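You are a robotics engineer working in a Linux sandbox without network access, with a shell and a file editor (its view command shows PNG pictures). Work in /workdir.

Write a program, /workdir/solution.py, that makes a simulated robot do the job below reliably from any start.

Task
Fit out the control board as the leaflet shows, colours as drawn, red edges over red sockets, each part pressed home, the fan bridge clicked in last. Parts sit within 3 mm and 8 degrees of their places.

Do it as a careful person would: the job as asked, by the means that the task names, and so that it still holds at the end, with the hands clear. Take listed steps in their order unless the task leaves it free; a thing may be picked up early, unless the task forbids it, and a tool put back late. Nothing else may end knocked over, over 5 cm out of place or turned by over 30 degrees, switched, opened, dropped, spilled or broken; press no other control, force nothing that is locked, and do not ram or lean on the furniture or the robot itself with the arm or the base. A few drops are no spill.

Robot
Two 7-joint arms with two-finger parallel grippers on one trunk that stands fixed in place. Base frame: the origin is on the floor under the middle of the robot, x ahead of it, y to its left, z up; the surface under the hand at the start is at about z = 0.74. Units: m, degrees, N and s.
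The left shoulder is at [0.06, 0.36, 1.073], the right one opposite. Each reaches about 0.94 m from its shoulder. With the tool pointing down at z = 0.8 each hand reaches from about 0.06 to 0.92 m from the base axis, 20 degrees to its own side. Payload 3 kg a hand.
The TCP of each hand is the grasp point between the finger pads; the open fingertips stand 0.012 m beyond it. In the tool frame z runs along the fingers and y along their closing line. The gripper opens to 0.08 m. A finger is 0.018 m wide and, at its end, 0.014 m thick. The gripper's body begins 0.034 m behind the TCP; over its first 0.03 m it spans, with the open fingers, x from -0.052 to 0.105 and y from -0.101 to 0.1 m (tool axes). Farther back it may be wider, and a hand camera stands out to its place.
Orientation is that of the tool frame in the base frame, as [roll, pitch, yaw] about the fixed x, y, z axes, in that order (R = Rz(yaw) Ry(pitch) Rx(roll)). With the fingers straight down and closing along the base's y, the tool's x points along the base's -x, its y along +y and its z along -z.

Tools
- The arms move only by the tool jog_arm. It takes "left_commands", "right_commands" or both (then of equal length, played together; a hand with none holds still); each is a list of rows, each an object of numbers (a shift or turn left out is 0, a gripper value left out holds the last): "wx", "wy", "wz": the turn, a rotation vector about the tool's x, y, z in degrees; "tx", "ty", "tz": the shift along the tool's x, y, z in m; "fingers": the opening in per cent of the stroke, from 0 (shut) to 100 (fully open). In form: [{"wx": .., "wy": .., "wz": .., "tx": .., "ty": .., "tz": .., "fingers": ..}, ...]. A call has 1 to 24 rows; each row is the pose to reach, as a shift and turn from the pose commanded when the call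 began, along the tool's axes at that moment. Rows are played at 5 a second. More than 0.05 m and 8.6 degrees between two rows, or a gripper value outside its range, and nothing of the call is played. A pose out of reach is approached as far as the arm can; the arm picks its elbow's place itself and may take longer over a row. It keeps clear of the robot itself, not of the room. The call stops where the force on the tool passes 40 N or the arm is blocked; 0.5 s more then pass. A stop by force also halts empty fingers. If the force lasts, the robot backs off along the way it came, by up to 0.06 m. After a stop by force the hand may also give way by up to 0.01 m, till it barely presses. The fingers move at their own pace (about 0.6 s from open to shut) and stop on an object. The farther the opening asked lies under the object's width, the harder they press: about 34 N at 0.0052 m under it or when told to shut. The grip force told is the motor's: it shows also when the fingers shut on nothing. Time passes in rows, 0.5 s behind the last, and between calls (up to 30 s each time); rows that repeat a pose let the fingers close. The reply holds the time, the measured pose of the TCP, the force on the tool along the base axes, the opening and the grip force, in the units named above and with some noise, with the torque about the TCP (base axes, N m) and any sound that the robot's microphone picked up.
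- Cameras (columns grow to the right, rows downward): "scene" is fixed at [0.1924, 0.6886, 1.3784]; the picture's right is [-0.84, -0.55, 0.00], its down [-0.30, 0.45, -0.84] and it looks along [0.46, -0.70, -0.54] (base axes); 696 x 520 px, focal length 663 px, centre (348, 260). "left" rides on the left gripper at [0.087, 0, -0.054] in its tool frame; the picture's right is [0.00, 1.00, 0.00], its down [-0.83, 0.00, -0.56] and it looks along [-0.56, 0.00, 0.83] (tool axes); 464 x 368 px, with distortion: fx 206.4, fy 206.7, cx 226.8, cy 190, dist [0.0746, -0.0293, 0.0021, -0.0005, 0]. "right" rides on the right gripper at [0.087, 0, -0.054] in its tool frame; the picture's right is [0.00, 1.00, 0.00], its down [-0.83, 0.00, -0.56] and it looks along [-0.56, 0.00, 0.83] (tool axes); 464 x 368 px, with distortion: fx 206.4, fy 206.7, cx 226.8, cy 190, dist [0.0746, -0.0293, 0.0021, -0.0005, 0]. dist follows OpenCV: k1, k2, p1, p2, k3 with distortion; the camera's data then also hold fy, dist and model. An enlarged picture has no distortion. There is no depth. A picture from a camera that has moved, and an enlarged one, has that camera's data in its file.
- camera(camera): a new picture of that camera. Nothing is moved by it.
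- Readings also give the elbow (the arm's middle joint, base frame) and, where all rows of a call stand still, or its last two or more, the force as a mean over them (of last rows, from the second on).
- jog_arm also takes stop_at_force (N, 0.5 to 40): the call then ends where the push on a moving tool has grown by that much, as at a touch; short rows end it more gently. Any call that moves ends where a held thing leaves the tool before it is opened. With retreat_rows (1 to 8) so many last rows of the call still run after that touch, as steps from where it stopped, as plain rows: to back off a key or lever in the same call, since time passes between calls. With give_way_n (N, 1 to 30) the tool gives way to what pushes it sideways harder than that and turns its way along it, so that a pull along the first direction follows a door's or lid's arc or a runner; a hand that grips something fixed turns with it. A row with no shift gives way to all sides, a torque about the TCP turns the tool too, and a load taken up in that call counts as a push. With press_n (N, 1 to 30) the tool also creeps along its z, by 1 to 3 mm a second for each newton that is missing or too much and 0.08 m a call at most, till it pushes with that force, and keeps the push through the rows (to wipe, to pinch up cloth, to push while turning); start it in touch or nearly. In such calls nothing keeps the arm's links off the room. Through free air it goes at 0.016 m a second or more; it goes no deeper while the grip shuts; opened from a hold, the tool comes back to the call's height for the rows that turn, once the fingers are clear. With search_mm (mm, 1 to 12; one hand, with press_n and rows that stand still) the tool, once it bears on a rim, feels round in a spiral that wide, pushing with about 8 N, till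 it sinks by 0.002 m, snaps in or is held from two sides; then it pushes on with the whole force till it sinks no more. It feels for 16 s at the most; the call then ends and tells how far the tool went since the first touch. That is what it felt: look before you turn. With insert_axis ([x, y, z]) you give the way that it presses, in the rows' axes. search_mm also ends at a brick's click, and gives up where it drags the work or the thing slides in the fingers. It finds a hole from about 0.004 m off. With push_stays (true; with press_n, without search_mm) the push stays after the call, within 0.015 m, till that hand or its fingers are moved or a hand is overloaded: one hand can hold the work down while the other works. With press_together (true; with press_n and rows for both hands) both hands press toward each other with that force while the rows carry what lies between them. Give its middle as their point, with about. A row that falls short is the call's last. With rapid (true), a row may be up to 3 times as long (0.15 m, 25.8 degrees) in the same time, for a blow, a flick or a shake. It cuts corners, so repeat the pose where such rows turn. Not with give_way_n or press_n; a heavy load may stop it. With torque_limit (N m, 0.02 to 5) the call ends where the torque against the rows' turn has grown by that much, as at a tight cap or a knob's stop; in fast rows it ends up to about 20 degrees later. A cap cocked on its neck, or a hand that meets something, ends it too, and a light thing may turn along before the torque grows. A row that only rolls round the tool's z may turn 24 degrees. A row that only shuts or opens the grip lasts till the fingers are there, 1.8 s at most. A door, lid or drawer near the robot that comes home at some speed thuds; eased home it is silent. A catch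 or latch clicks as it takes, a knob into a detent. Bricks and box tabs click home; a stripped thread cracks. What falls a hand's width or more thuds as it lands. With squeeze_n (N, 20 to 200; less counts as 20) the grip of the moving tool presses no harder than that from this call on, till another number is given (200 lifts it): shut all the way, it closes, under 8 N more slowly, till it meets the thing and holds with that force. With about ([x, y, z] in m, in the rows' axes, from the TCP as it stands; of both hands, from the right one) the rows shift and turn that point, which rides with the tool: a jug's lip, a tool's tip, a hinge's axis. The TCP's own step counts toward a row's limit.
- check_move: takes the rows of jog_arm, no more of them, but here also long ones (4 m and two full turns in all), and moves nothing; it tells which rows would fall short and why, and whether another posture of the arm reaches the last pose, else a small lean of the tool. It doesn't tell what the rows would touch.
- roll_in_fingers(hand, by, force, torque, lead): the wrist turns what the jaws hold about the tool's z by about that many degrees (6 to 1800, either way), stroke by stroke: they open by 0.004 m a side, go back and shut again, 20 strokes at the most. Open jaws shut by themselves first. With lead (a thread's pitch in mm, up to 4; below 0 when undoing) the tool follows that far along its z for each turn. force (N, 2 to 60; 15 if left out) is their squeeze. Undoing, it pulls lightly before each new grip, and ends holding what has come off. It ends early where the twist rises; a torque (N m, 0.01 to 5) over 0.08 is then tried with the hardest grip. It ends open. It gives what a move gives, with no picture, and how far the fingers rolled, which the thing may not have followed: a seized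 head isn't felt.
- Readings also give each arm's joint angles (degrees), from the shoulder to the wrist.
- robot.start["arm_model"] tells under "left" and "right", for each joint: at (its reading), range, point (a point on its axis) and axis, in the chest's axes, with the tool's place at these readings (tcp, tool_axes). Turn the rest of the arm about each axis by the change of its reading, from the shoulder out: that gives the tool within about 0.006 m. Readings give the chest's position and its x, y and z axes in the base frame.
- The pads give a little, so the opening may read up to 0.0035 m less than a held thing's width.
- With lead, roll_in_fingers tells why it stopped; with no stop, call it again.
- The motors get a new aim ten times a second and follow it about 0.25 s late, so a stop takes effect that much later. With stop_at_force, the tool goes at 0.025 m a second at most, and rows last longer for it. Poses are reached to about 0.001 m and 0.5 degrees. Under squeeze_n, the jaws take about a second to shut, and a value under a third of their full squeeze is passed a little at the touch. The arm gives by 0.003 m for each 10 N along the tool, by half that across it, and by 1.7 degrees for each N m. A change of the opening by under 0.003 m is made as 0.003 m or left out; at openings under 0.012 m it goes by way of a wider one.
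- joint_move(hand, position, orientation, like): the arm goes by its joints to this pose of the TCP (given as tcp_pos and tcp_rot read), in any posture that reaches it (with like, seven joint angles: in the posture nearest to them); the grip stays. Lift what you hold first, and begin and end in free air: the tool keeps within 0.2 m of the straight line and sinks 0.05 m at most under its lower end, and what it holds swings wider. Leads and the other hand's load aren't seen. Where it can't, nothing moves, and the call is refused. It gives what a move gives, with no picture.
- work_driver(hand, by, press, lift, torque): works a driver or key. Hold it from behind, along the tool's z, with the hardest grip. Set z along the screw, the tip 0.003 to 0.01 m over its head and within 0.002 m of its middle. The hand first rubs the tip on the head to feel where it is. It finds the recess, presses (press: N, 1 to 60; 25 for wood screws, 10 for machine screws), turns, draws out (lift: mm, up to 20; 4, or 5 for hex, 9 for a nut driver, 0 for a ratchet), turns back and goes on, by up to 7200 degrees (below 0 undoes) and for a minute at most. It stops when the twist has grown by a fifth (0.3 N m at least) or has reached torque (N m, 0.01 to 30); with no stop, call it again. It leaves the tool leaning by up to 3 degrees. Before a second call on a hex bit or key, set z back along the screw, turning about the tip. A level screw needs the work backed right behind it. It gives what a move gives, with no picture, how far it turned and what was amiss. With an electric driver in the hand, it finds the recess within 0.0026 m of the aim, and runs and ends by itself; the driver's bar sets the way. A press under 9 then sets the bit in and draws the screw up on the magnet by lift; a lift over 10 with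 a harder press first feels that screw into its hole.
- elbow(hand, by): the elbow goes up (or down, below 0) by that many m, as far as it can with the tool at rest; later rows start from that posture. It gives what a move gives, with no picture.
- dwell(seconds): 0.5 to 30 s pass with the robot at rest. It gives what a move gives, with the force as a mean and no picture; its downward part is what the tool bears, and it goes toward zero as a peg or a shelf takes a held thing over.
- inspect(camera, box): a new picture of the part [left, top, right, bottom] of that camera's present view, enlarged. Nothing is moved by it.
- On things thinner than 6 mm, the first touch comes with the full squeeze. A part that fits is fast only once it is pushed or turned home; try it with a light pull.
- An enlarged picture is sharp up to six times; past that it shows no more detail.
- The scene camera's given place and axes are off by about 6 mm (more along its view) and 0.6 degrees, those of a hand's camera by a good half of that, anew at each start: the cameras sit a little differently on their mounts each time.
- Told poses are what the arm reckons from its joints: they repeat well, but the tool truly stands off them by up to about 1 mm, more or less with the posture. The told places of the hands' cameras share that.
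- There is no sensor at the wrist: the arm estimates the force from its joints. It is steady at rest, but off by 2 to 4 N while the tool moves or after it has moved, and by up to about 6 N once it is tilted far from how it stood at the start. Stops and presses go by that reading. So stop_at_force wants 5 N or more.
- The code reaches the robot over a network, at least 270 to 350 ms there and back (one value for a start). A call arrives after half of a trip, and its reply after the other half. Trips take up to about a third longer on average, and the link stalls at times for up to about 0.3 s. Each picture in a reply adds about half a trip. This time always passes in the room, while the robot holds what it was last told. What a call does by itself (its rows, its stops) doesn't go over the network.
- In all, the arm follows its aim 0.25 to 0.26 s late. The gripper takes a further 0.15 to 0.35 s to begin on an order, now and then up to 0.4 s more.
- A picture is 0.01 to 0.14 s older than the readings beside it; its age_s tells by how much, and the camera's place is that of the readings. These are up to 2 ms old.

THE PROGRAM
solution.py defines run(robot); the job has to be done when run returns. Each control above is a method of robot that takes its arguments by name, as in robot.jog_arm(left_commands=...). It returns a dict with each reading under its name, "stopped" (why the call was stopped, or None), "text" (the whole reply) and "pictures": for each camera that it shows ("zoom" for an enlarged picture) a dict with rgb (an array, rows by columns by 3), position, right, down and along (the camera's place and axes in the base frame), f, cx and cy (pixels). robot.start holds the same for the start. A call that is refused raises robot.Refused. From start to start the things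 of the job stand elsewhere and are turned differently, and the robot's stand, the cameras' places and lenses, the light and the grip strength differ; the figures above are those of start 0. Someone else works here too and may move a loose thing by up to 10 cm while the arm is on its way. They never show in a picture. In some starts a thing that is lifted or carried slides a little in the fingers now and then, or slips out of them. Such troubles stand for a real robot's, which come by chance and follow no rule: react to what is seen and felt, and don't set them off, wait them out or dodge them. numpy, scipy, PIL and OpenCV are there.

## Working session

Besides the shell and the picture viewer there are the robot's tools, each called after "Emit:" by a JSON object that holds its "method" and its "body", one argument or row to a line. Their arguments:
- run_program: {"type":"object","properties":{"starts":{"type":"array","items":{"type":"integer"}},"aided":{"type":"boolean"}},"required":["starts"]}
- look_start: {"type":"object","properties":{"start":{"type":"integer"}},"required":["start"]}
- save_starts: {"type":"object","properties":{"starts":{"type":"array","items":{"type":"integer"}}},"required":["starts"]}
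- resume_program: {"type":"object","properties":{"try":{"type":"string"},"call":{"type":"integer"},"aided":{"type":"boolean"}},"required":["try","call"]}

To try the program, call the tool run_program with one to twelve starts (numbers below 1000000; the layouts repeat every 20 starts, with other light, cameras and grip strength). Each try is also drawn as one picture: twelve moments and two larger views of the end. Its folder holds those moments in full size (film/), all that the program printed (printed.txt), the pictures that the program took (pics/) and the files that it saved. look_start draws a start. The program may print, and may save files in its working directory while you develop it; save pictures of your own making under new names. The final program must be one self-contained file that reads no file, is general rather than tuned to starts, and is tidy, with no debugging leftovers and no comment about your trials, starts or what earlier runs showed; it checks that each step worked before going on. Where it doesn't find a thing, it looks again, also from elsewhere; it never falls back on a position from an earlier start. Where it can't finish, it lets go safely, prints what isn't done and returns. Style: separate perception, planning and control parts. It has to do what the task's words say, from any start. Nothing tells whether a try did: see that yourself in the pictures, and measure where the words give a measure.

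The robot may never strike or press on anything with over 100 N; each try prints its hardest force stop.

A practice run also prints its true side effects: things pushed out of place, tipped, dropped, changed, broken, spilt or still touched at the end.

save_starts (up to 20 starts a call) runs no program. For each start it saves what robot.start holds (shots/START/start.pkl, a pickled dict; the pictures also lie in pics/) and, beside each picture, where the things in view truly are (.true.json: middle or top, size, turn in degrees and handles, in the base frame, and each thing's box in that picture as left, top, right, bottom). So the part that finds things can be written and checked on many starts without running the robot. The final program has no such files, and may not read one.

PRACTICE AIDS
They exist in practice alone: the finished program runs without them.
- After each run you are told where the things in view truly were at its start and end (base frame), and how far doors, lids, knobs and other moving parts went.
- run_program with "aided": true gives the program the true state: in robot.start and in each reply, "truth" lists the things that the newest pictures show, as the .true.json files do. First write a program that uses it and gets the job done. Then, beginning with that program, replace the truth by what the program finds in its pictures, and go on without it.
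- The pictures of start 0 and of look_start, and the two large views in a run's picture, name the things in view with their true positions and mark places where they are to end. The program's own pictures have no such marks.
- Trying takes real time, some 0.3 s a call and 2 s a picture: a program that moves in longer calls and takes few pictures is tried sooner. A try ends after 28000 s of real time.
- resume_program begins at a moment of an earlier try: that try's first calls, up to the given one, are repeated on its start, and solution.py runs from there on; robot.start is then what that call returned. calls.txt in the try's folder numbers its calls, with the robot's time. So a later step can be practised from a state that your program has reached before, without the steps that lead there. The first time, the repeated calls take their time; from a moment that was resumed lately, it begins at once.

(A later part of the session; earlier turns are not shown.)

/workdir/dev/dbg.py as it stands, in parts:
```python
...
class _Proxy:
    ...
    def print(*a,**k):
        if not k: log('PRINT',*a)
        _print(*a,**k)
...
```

View /workdir/runs/036_start210/film.png

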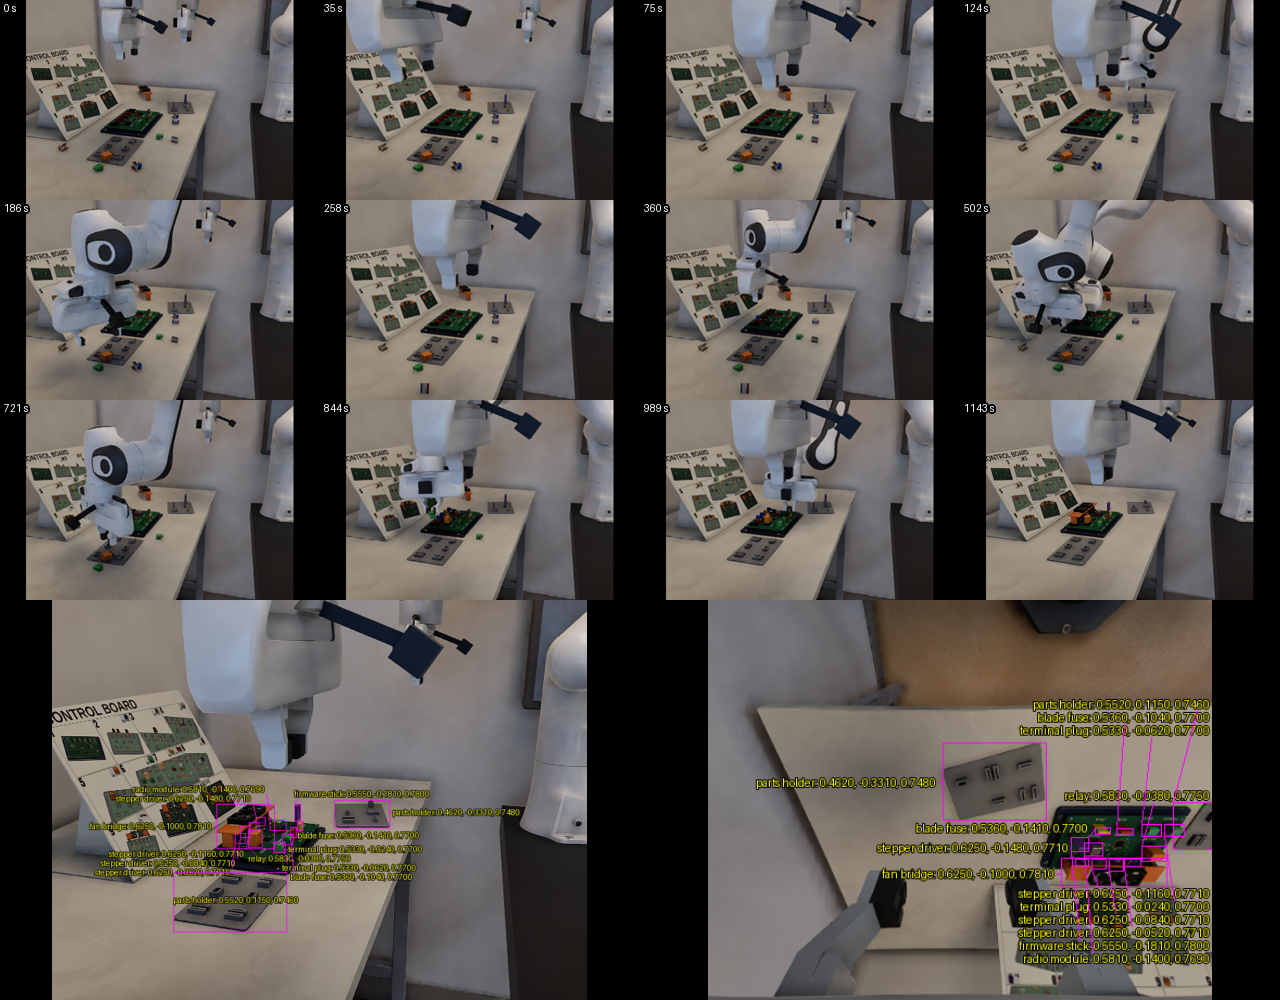

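```bash
cd /workdir; cat src/00_head.py | sed -n 1,40p; cat src/12_things.py
```

```text
"""Fits out the control board as the leaflet shows.

Every part is found by colour, measured by fitting its shape to enlarged pictures, turned upright
by passing it from hand to hand where it lies on its side, and pressed into its socket.

Parts of this file: geometry, shapes, perception, planning, control, the job.
"""
import copy
import functools
import itertools
from dataclasses import dataclass, field

import cv2
import numpy as np
from scipy.spatial import ConvexHull
from scipy.spatial.transform import Rotation

MM = 0.001
TABLE = 0.74
HANDS = ("left", "right")
OTHER = {"left": "right", "right": "left"}
SIDE = {"left": 1, "right": -1}
UP = np.array([0.0, 0.0, 1.0])


class Trouble(Exception):
    """A step did not work; the job decides whether to try it again."""


# ======================================================================================
# Geometry
# ======================================================================================

def turn(axis, degrees):
    return Rotation.from_euler(axis, degrees, degrees=True).as_matrix()


def pose(position=(0, 0, 0), rotation=None):
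    T = np.eye(4)
    T[:3, 3] = position


@dataclass(eq=False)
class Kind:
    """A kind of part. Its frame has z up and lies where the part meets the rim of its socket."""
    name: str
    shape: Shape
    colour: int
    holds: list
    either_way: bool


def module(row, width, colour, body, fine=None):
    """A small circuit board with a red edge on two rows of pins."""
    pins = [box(about(side * row / 2, 0.82), about((n - 3.5) * 2.54, 0.82), (-6.1, 0), GOLD)
            for side in (-1, 1) for n in range(8)]
    return Shape(body + [box((3.25 - width / 2, width / 2), 22.75, (2.3, 4), colour),
                         box((-0.3 - width / 2, 3.25 - width / 2), 23.1, (2.3, 4.05), RED),
                         box(about(-row / 2, 2.5), 18.85, (0, 2.3), RED),
                         box(about(row / 2, 2.5), 18.85, (0, 2.3), BLACK)] + pins, fine)


def driver(name, colour):
    sink = box(12.15, 12.75, (4, 17.45), colour)
    fins = [box(about(n * 2.73, 1.24), 12.75, (6.95, 17.45), colour) for n in range(-2, 3)]
    fine = module(12.85, 18.45, PALE, fins + [box(12.15, 12.75, (4, 6.95), colour)])
    return Kind(name, module(12.85, 18.45, PALE, [sink], fine), colour, [sink, box(18.8, 23, (2.4, 4))], False)


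def radio():
    can = box(16.1, 18.1, (4, 13.35), PALE, 0.8)
    return Kind("radio module", module(20, 25.6, BLUE, [can]), BLUE, [can, box(26, 23, (2.4, 4))], False)


def relay():
    body = box(21.95, 15.95, (0, 23.9), ORANGE, 1)
    blades = [box(about(x, 0.75), about(y, 4.2), (-7.9, 0), GOLD) for x in (-6, 6) for y in (-3.25, 3.25)]
    return Kind("relay", Shape([body] + blades), ORANGE, [body], True)


def plug():
    body, nose = box(15.6, (-10.5, 3.8), (0, 14), GREEN, 0.7), box(14, 6.6, (-7, 0.7), GREEN)
    tip = box(14, 6.6, (-8, -3), GREEN, 1)
    windows = [box(about(x, 3.4), (-10.7, -9.8), (3.1, 6.5), BLACK) for x in (-5.1, 0, 5.1)]
    screws = [box(about(x, 3), about(-5, 3), (13.5, 14.3)) for x in (-5.1, 0, 5.1)]
    return Kind("terminal plug", Shape([body, nose, tip] + windows + screws), GREEN, [body, nose], False)


def fuse(name, colour):
    body, cap = box(17.9, 3.95, (0, 10.2), colour, 0.3), box(19.2, 5.25, (10.2, 12.55), colour, 0.5)
    blades = [box(about(x, 5.2), 0.7, (-6.5, 0)) for x in (-4.7, 4.7)]
    return Kind(name, Shape([body, cap] + blades), colour, [box(19.2, 5.25, (1, 12.55))], True)


def stick():
    body = box(17, 8, (0, 30.15), PURPLE, 1.5)
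    return Kind("firmware stick", Shape([body, box(12, 4.5, (-10.5, 0), PALE)]), PURPLE, [body], True)


def bridge():
    boxes = []
    for side in (-1, 1):
        boxes += [box((side * 47, side * 83.8), 41.9, (25.9, 29.5), ORANGE, 0.5),
                  box(94, (side * 18.2, side * 20.95), (25.9, 29.5), ORANGE, 0.5),
                  box(about(side * 25, 40.1), 40.1, (29.5, 40), BLACK, 0.8),
                  box(about(side * 80, 8.1), 20, (-6, 25.9), ORANGE, 0.3)]
    ends = [box((side * 48, side * 74), 41.9, (25.9, 29.5)) for side in (-1, 1)]
    return Kind("fan bridge", Shape(boxes), ORANGE, [box(90, 41.9, (25.9, 40))] + ends, True)


BLUE_DRIVER, GOLD_DRIVER = driver("blue stepper driver", BLUE), driver("gold stepper driver", GOLD)
RED_FUSE, YELLOW_FUSE = fuse("red fuse", RED), fuse("yellow fuse", GOLD)
RADIO, RELAY, PLUG, STICK, BRIDGE = radio(), relay(), plug(), stick(), bridge()
STEPS = [BLUE_DRIVER] * 3 + [GOLD_DRIVER, RADIO, RELAY, PLUG, PLUG, YELLOW_FUSE, RED_FUSE, STICK, BRIDGE]

PCB_TOP = 18.0
SOCKET_HEIGHT = {"driver": 7.4, "radio": 7.4, "relay": 8.8, "plug": 8.8, "fuse": 9.0, "stick": 12.8, "bridge": 7.7}
BOARD_SOCKETS = ([("driver", x, 40) for x in (-48, -16, 16, 48)] + [("radio", 40, -4), ("relay", -62, -2)]
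                 + [("plug", x, -49) for x in (-76, -38)] + [("fuse", x, -49) for x in (4, 42)]
                 + [("stick", 81, -30), ("bridge", 0, 40)])
HOLDER_SOCKETS = {
    "left": [("driver", -52, 28), ("plug", 0, 28), ("driver", 52, 28),
             ("driver", -52, -28), ("plug", 0, -28), ("relay", 52, -28)],
    "right": [("radio", -52, 28), ("fuse", 0, 28), ("fuse", -52, -28), ("driver", 0, -28), ("stick", 52, -28)]}


def socket_boxes(name, x, y, floor, colour=NONE):
    pieces = {"driver": [(-6.38, 5.65, 23.4, RED), (6.38, 5.65, 23.4, BLACK)],
              "radio": [(-10, 5.65, 23.4, RED), (10, 5.65, 23.4, BLACK)],
              "relay": [(-6, 5.6, 15.35, BLACK), (6, 5.6, 15.35, BLACK)],
              "bridge": [(-80, 14.6, 26.55, BLACK), (80, 14.6, 26.55, BLACK)],
              "plug": [(0, 18.2, 11, NONE)], "fuse": [(0, 19.1, 5.7, colour)], "stick": [(0, 16.6, 9.1, NONE)]}
    return [box(about(x + offset, width), about(y, length), (floor, floor + SOCKET_HEIGHT[name]), paint)
            for offset, width, length, paint in pieces[name]]


def board_shape(fuse_colours=(NONE, NONE)):
    boxes = [box(229.5, 159.5, (0, 7.3), BLUE, 1.5), box(190, 130, (7.3, PCB_TOP - 1.6)),
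             box(199.8, 139.8, (PCB_TOP - 1.6, PCB_TOP), GREEN)]
    paints = iter(fuse_colours)
    for name, x, y in BOARD_SOCKETS:
        boxes += socket_boxes(name, x, y, PCB_TOP, next(paints) if name == "fuse" else NONE)
        if name == "plug":
            boxes.append(box(about(x, 18.2), about(y + 6.5, 1.8), (PCB_TOP, PCB_TOP + 13.8)))
    return Shape(boxes)


def holder_shape(side):
    return Shape([box(160, 110, (0, 4))] + [b for s in HOLDER_SOCKETS[side] for b in socket_boxes(*s, 4)])


CAPACITORS = Shape([box(about(x, 7), about(19, 7), (PCB_TOP, PCB_TOP + 9)) for x in (-64, -32, 0, 32, 64)])
TABLE_TOP = Shape([box(3000, 3000, (-200, 0))])
WALLS = Shape([box(3000, (-900, -590), (0, 1500)), box((420, 900), 3000, (0, 1500))])
LEAFLET = Shape([box(424, (-2, 305), (-8, 1))])
LEAFLET_LEAN = pose(rotation=turn("x", 60))
LEAFLET_PRINT = ["..++......................+........",
                 ".+#####++.+++++...........+++++....",
                 ".+######+.+++++++++..+....++++++++.",
                 ".+######..++++++++++++++..++++++++.",
                 "...+++#+.+++++++++++++++++++++++++.",
                 ".............+++.+++++++++++++++++.",
                 "........++......+++...+++++......+.",
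                 ".......+++......++....+++++......+.",
                 "............+++++++++++++++++......",
                 "...+++.....+++++++++++++++++++++...",
                 "...++++++..+++++++++++++++++++++...",
                 "...++++++.++++++++++++++++++++++...",
                 "..+++++++.++++++++++++++++++++++...",
                 "..+++++++...++++++..++++++.++++....",
                 ".+......+....+++...................",
                 "............#####++.....########...",
                 "...+#++....+#######+....#+####+#...",
                 "..++++++...#########....########...",
                 "..++++++...########+....########...",
                 ".+++++++...++######+....########...",
                 "....++++........+++.....########..."]

MOUNT = pose([0.087, 0, -0.0536], axes([-0.8275, 0, -0.5615], [-0.5615, 0, 0.8275]))
STROKE, FINGERTIP = 0.08, 0.0122
PALM = Shape([box(42, 202, (-60, -34)), box(62, 206, (-100, -60)), box((-52, -20), 42, (-72, -42)),
              box((78, 108), 30, (-80, -47)), box((30, 80), 16, (-96, -62))])


def fingers(opening):
    near = opening / MM / 2
    return Shape([box(width, (side * (near + inner), side * (near + outer)), reach) for side in (-1, 1)
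                  for width, inner, outer, reach in ((17.6, 0, 14, (-6, 12.2)), (19, 7, 19, (-14, -6)),
                                                     (21, 11, 26, (-34, -14)))])


def pads(opening):
    """The black finger pads, as far as they show the hand's camera clean edges."""
    near = opening / MM / 2
    return Shape([box(width, (side * (near + inner), side * (near + outer)), reach, colour) for side in (-1, 1)
                  for width, inner, outer, reach, colour in ((17.4, 2, 9.46, (-5.2, 10.05), BLACK),
                                                             (17.6, -0.5, 2, (-5.4, 11), NONE),
                                                             (19, 7.6, 22, (-30, -4.8), NONE))])
```

```bash
cd /workdir; ls data | head -30; ls data/0 | head -80; ls runs/003_start0 | head -60
```

```text
0
1
10
11
12
13
14
15
16
17
18
19
2
3
4
5
6
7
8
9
calls.txt
film
film.png
first.pkl
first_right.png
left_board0.pkl
left_board0_zoom.png
left_board1.pkl
left_board1_zoom.png
left_board2.pkl
left_board2_zoom.png
left_leaf.pkl
left_leaf_zoom.png
left_mid.pkl
left_mid_left.png
left_own100.pkl
left_own100_zoom.png
left_own15.pkl
left_own15_zoom.png
left_own50.pkl
left_own50_zoom.png
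left_side0.pkl
left_side0_left.png
left_side0a.pkl
left_side0a_zoom.png
left_side0b.pkl
left_side0b_zoom.png
left_side1.pkl
left_side1_left.png
left_side1a.pkl
left_side1a_zoom.png
left_side1b.pkl
left_side1b_zoom.png
p00_0.pkl
p00_0_zoom.png
p00_1.pkl
p00_1_zoom.png
p01_0.pkl
p01_0_zoom.png
p01_1.pkl
p01_1_zoom.png
p02_0.pkl
p02_0_zoom.png
p02_1.pkl
p02_1_zoom.png
p03_0.pkl
p03_0_zoom.png
p03_1.pkl
p03_1_zoom.png
p04_0.pkl
p04_0_zoom.png
p04_1.pkl
p04_1_zoom.png
p05_0.pkl
p05_0_zoom.png
p05_1.pkl
p05_1_zoom.png
p06_0.pkl
p06_0_zoom.png
p06_1.pkl
p06_1_zoom.png
p07_0.pkl
p07_0_zoom.png
p07_1.pkl
p07_1_zoom.png
p08_0.pkl
p08_0_zoom.png
p08_1.pkl
p08_1_zoom.png
p09_0.pkl
p09_0_zoom.png
p09_1.pkl
p09_1_zoom.png
p10_0.pkl
p10_0_zoom.png
p10_1.pkl
p10_1_zoom.png
p11_0.pkl
p11_0_zoom.png
p11_1.pkl
bridge_-60.pkl
bridge_-60_zoom.png
bridge_0.pkl
bridge_0_zoom.png
bridge_30.pkl
bridge_30_zoom.png
bridge_60.pkl
bridge_60_zoom.png
calls.txt
drv_-140.pkl
drv_-140_zoom.png
drv_-5.pkl
drv_-50.pkl
drv_-50_zoom.png
drv_-5_zoom.png
drv_-95.pkl
drv_-95_zoom.png
drv_40.pkl
drv_40_zoom.png
drv_85.pkl
drv_85_zoom.png
film
film.png
fuse_4.pkl
fuse_45.pkl
fuse_45_zoom.png
fuse_4_zoom.png
fuse_94.pkl
fuse_94_zoom.png
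pics
plug_-122.pkl
plug_-122_zoom.png
plug_-167.pkl
plug_-167_zoom.png
plug_-32.pkl
plug_-32_zoom.png
plug_-77.pkl
plug_-77_zoom.png
plug_13.pkl
plug_13_zoom.png
plug_85.pkl
plug_85_zoom.png
printed.txt
radio_-22.pkl
radio_-22_zoom.png
radio_-67.pkl
radio_-67_zoom.png
radio_113.pkl
radio_113_zoom.png
radio_23.pkl
radio_23_zoom.png
radio_68.pkl
radio_68_zoom.png
relay_-41.pkl
relay_-41_zoom.png
relay_-90.pkl
relay_-90_zoom.png
relay_10.pkl
relay_10_zoom.png
relay_49.pkl
```

```bash
cd /workdir; cat dev/tile.py; ls runs/003_start0/relay*png runs/003_start0/stick*png runs/003_start0/bridge*png; python dev/tile.py v/a.png 3 0.8 runs/003_start0/relay*png; python -c "
from PIL import Image
print(Image.open('data/0/left_leaf_zoom.png').size)"; grep -n inspect runs/036_start210/calls.txt | head -20
```

```text
import sys,cv2,numpy as np
# tile.py out cols scale [rot] files...
out,cols,sc=sys.argv[1],int(sys.argv[2]),float(sys.argv[3]); fs=sys.argv[4:]
rot=False
if fs[0]=='rot': rot=True; fs=fs[1:]
ims=[cv2.imread(f) for f in fs]
if rot: ims=[i[::-1,::-1] for i in ims]
ims=[cv2.resize(i,None,fx=sc,fy=sc,interpolation=cv2.INTER_CUBIC if sc>=1 else cv2.INTER_AREA) for i in ims]
h=max(i.shape[0] for i in ims); w=max(i.shape[1] for i in ims)
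W=np.zeros((h*((len(ims)+cols-1)//cols),w*cols,3),np.uint8)
for k,i in enumerate(ims):
    i=i.copy(); cv2.putText(i,fs[k].split('/')[-1][:-4],(3,12),0,0.4,(255,255,0),1)
    W[k//cols*h:k//cols*h+i.shape[0],k%cols*w:k%cols*w+i.shape[1]]=i
cv2.imwrite(out,W)
runs/003_start0/bridge_-60_zoom.png
runs/003_start0/bridge_0_zoom.png
runs/003_start0/bridge_30_zoom.png
runs/003_start0/bridge_60_zoom.png
runs/003_start0/relay_-41_zoom.png
runs/003_start0/relay_-90_zoom.png
runs/003_start0/relay_10_zoom.png
runs/003_start0/relay_49_zoom.png
runs/003_start0/stick_45_zoom.png
runs/003_start0/stick_4_zoom.png
runs/003_start0/stick_94_zoom.png
(464, 374)
7:7 15.2 s inspect
10:10 20.9 s inspect
14:14 30.0 s inspect
16:16 32.4 s inspect
18:18 34.7 s inspect
22:22 42.2 s inspect
25:25 49.2 s inspect
28:28 54.2 s inspect
30:30 56.5 s inspect
32:32 58.7 s inspect
34:34 62.5 s inspect
50:50 90.8 s inspect
52:52 94.3 s inspect
55:55 101.7 s inspect
57:57 105.0 s inspect
59:59 114.3 s inspect
60:60 115.0 s inspect
62:62 118.4 s inspect
63:63 119.0 s inspect
65:65 124.2 s inspect
```

View /workdir/v/a.png

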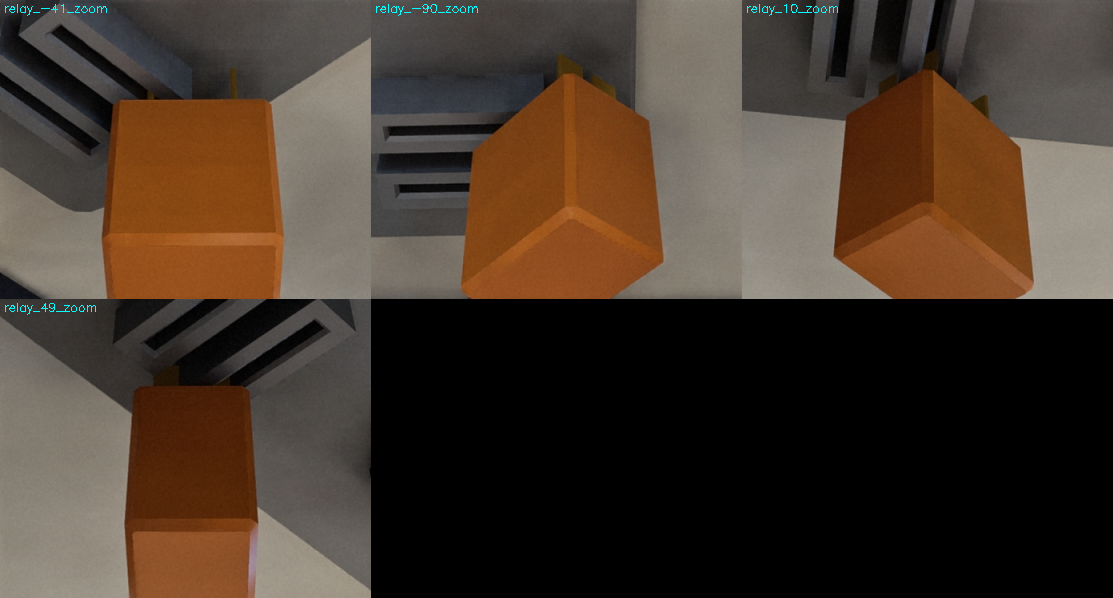

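View /workdir/data/10/left_leaf_zoom.png

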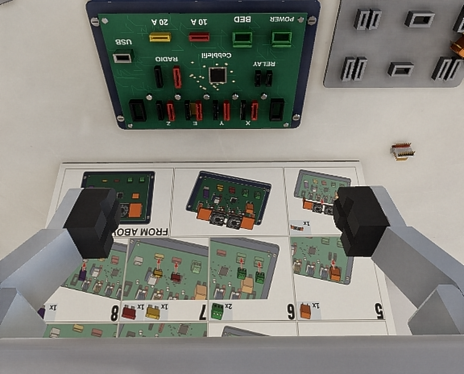

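```bash
cd /workdir; ls runs/036_start210/pics/*.png | xargs -n1 basename | tr '\n' ' '; cat src/52_scout.py
```

```text
000_left.png 000_right.png 000_scene.png 005_right.png 009_zoom.png 013_zoom.png 019_zoom.png 021_zoom.png 023_zoom.png 029_zoom.png 033_zoom.png 036_zoom.png 039_zoom.png 041_zoom.png 044_zoom.png 048_left.png 050_left.png 054_right.png 057_right.png 059_right.png 062_right.png 064_zoom.png 067_zoom.png 071_zoom.png 073_zoom.png 076_zoom.png 077_zoom.png 079_zoom.png 080_zoom.png 083_zoom.png 085_zoom.png 089_zoom.png 091_zoom.png 094_zoom.png 096_zoom.png 100_zoom.png 102_zoom.png 105_zoom.png 107_zoom.png 111_zoom.png 113_zoom.png 116_zoom.png 118_zoom.png 120_zoom.png 123_zoom.png 126_zoom.png 127_zoom.png 130_zoom.png 135_zoom.png 142_zoom.png 149_left.png 151_left.png 154_right.png 156_right.png 159_right.png 161_right.png 164_zoom.png 167_zoom.png 173_zoom.png 179_zoom.png 185_zoom.png 187_zoom.png 192_zoom.png 201_zoom.png 204_zoom.png 205_left.png 214_zoom.png 217_zoom.png 223_zoom.png 228_zoom.png 232_zoom.png 241_zoom.png 247_zoom.png 248_right.png 256_zoom.png 260_zoom.png 267_zoom.png 270_zoom.png 274_zoom.png 283_zoom.png 293_zoom.png 294_right.png 301_zoom.png 308_zoom.png 314_zoom.png 317_zoom.png 321_zoom.png 330_zoom.png 335_zoom.png 336_right.png 344_zoom.png 347_zoom.png 353_zoom.png 359_zoom.png 360_right.png 367_zoom.png 372_zoom.png 376_zoom.png 378_zoom.png 380_zoom.png 384_zoom.png 386_zoom.png 390_zoom.png 398_zoom.png 403_zoom.png 404_right.png 411_zoom.png 416_zoom.png 422_zoom.png 425_zoom.png 429_zoom.png 437_zoom.png 445_zoom.png 446_right.png 453_zoom.png 457_zoom.png 464_zoom.png 470_zoom.png 474_zoom.png 481_zoom.png 489_zoom.png 490_left.png 498_zoom.png 503_zoom.png 507_zoom.png 509_zoom.png 511_zoom.png 516_zoom.png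 517_right.png 525_zoom.png 528_zoom.png 532_zoom.png 534_zoom.png 536_zoom.png 540_zoom.png 541_right.png 549_zoom.png 552_zoom.png 556_zoom.png 558_zoom.png 560_zoom.png 565_zoom.png 566_right.png 573_zoom.png 576_right.png 583_right.png 590_right.png 591_right.png 598_right.png 

# ======================================================================================
# Control: getting about and looking round
# ======================================================================================

class Scout:
    """Carries the hands from place to place, and their cameras to whatever has to be found."""

    def __init__(self, robot):
        self.body, self.scene = Body(robot), Scene()
        self.eyes, self.planner = Eyes(self.body, self.scene), Planner(self.body.arms, self.scene)
        for hand in HANDS:
            self.eyes.balances[hand] = white_balance(View(robot.start["pictures"][hand]))
        self.surveys, self.unsure = 0, True

    def check_load(self, hand):
        load = self.body.loads[hand]
        if load and self.body.width(hand) < load.reading - min(4 * MM, 0.5 * load.reading):
            if self.body.width(hand) < 2 * MM:
                self.body.loads[hand], self.unsure = None, True
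                raise Trouble(f"the {load.kind.name} slipped out of the fingers")
            load.reading = self.body.width(hand)

    def travel(self, hand, posture):
        body, other = self.body, OTHER[hand]
        limbs = self.planner.limbs(other, body.posture(other), body.width(other))
        limbs += [part_at(body.loads[other].kind, body.held(other))] if body.loads[other] else []
        barred = []
        for _ in range(5):
            stops = self.planner.route(hand, body.posture(hand), posture, body.width(hand), body.loads[hand], limbs, barred)
            if stops is None:
                break
            for stop in stops:
                start = body.posture(hand)
                arrived = body.swing(hand, stop)
                self.check_load(hand)
                if not arrived:
                    barred.append((start, stop))
                    break
            else:
                return
        goal = body.arms[hand].forward(posture)[0][0]
        self.planner.failed += [goal, backed(goal, -HOVER)]
        raise Trouble(f"no free way for the {hand} hand")

    def rest(self, hand):
        if not akin(self.body.posture(hand), self.planner.rests[hand]):
            self.travel(hand, self.planner.rests[hand])

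    def go_alone(self, hand, posture):
        self.rest(OTHER[hand])
        self.travel(hand, posture)

    def open_wide(self, hand):
        if self.body.loads[hand] is None and self.body.width(hand) < 0.9 * STROKE:
            self.body.set_fingers(hand, STROKE)

    def look_at(self, hand, point, ways, size=None, known=()):
        """A picture of a point, taken in the first of the ways that is free."""
        found = self.planner.viewpoints(hand, point, ways)
        if not found:
            raise Trouble("no place to look from")
        self.go_alone(hand, found[0][0])
        self.open_wide(hand)
        return self.eyes.look(hand, None if size is None else point, size, known)

    def over_board(self, x, y):
        return apply(self.scene.board.frame, [x, y, 0.035])

    def find_board(self):
        for hand in HANDS:
            self.rest(hand)
        for hand, x, y in (("right", 0.59, -0.1), ("left", 0.59, 0.12), ("right", 0.68, -0.25), ("left", 0.5, 0)):
            view = self.look_at(hand, np.array([x, y, TABLE]), [(0, 0, 0.44)])
            frame, clearness = find_board([view])
            if clearness > 0.4:
                self.scene.board = Thing(board_shape(), frame)
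                self.eyes.place_leaflet([view])
                return
        raise Trouble("the board is nowhere to be seen")

    def calibrate(self, hand):
        """Finds how the hand's camera sits, from the board's level top and the hand's own pads."""
        board, levels = self.scene.board, []
        for yaw in (-70, 70):
            view = self.look_at(hand, self.over_board(0, -0.01), [(yaw, 0, 0.22), (yaw * 0.7, 0, 0.27)], 0.2)
            frame, seen = fit_shape([view], board.shape, find_board([view], board.frame)[0], (20, 12, 8, 5, 3, 2))
            if edge_support([view], board.shape, seen)[0] > 0.7 and angle_between(frame[:3, 2], UP) < 2:
                levels.append((view, frame))
        for tilt in (10, 25, 0):
            tool = pose([0.45, SIDE[hand] * 0.38, 1.03], turn("y", tilt) @ DOWN)
            self.travel(hand, self.planner.stances(hand, [tool], [])[0].posture)
            views, openings = [], []
            for opening, size in ((0.012, 0.04), (0.04, 0.064), (STROKE, 0.095)):
                self.body.set_fingers(hand, opening)
                views.append(self.eyes.plain(hand, self.body.tool(hand)[:3, 3], size))
                openings.append(self.body.width(hand))
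            correction = calibrate_camera(views, openings, levels)
            if correction is not None:
                self.eyes.corrections[hand] = correction
                return
        raise Trouble(f"the {hand} camera does not show its own finger pads")

    def read_board(self):
        """Measures the board, and gives the socket for each step."""
        for yaw in (0, 12, -12):
            view = self.look_at("right", self.over_board(0, 0), [(yaw, 12, 0.22), (yaw, 5, 0.27)], 0.2)
            self.scene.board.frame = find_board([view], self.scene.board.frame)[0]
            frame = self.eyes.fit_board(view)
            if frame is not None:
                self.scene.board.frame = frame
                sockets = self.eyes.read_board(view)
                self.scene.board.frame = pose([*frame[:2, 3], TABLE], axes(frame[:3, 1], UP))
                return sockets
        raise Trouble("the board could not be measured")

    def wide_views(self):
        """Pictures of the whole table top; each survey takes them from other places."""
        yaw, aside = ((0, 0), (30, 0.05), (-30, -0.05), (60, -0.1), (-60, 0.1))[self.surveys % 5]
        views = {}
        for hand, name, x, y, tilt, away in (("left", "left", -0.26, 0.08, 10, 0.32), ("left", "left", -0.26, -0.08, 10, 0.32),
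                                             ("right", "middle", 0, -0.04, 0, 0.38), ("right", "middle", 0, 0.06, 0, 0.33),
                                             ("right", "right", 0.26, 0.08, 10, 0.32), ("right", "right", 0.26, -0.08, 10, 0.32)):
            ways = [(yaw, tilt, away), (yaw, tilt, away + 0.06), (0, 0, away + 0.06)]
            if self.planner.viewpoints(hand, self.over_board(x + aside, y), ways):
                views.setdefault(name, []).append(self.look_at(hand, self.over_board(x + aside, y), ways))
        return views

    def examine(self, point, kinds):
        """Looks closely at a place from two sides; gives the part that lies there, or None."""
        away, size = (0.22, 0.19) if kinds == [BRIDGE] else (0.17, 0.06)
        yaws = np.roll([-35, 35, 0, -70, 70, -110, 110], -2 * self.surveys)
        ways = [(yaw, tilt, away + farther) for tilt, farther in ((0, 0), (15, 0.03), (-10, 0.08)) for yaw in yaws]
        for hand in sorted(HANDS, key=lambda hand: SIDE[hand] * (self.scene.board.frame[1, 3] - point[1])):
            found = self.planner.viewpoints(hand, point, ways)
            views, aims = [], []
            for posture, _ in found[:1] + [way for way in found if abs(way[1] - found[0][1]) > 50][:1]:
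                self.go_alone(hand, posture)
                self.open_wide(hand)
                view, point = self.eyes.centred(hand, point, size)
                if view is None:
                    return None
                views, aims = views + [view], aims + [point]
            if views:
                return self.eyes.identify(views, aims, kinds)
        return None

    def missing(self):
        """The kinds of the parts that are not accounted for."""
        kinds = list(STEPS)
        for thing in self.scene.loose + self.scene.seated + [load for load in self.body.loads.values() if load]:
            kinds.remove(thing.kind)
        return kinds

    def follow_up(self, views):
        """Examines what the views show and nothing known accounts for, while a part is missing."""
        scene, tried = self.scene, []
        for view in views:
            self.eyes.note(view, scene.things())
        while self.missing() and len(tried) < 30:
            patches = [patch for view in views for patch in sightings(view) if scene.on_table(patch.point)
                       and (patch.vivid > 15e-6 or not scene.on_board(patch.point))
                       and all(distance(patch.point, point) > 0.012 for point in tried)]
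            if not patches:
                break
            patch = max(patches, key=lambda patch: (patch.vivid > 15e-6, patch.point[1] < scene.board.frame[1, 3],
                                                    patch.vivid))
            large = patch.length > 0.06 and patch.areas[ORANGE] > 600e-6
            kinds = [kind for kind in set(self.missing()) if (kind is BRIDGE) == large]
            tried.append(patch.point)
            raised = 0.012 * large + PCB_TOP * MM * scene.on_board(patch.point)
            part = self.examine(patch.point + raised * UP, kinds) if kinds else None
            if part:
                scene.loose.append(part)
                for view in views:
                    self.eyes.note(view, [part])

    def survey(self):
        """Looks the table over, then the board, and measures every part there that is not known yet."""
        named = self.wide_views()
        views = sum(named.values(), [])
        self.eyes.place_leaflet(named.get("middle", []))
        self.eyes.place_holders(named)
        self.scene.loose = [part for part in self.scene.loose if still_there(views, part)]
        self.follow_up(views)
        for hand in HANDS:
            ways = [(yaw * SIDE[hand], 15, away) for yaw in np.roll([40, -20, 70], self.surveys) for away in (0.27, 0.33)]
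            point = self.over_board(-0.05 * SIDE[hand], 0.01)
            if self.missing() and self.planner.viewpoints(hand, point, ways):
                self.follow_up([self.look_at(hand, point, ways, 0.22)])
        self.surveys, self.unsure = self.surveys + 1, False
```

```bash
cd /workdir; P=runs/036_start210/pics; python dev/tile.py v/a.png 3 1.15 rot $P/044_zoom.png $P/057_right.png $P/566_right.png $P/591_right.png $P/598_right.png $P/573_zoom.png
```

```text
(no output)
```

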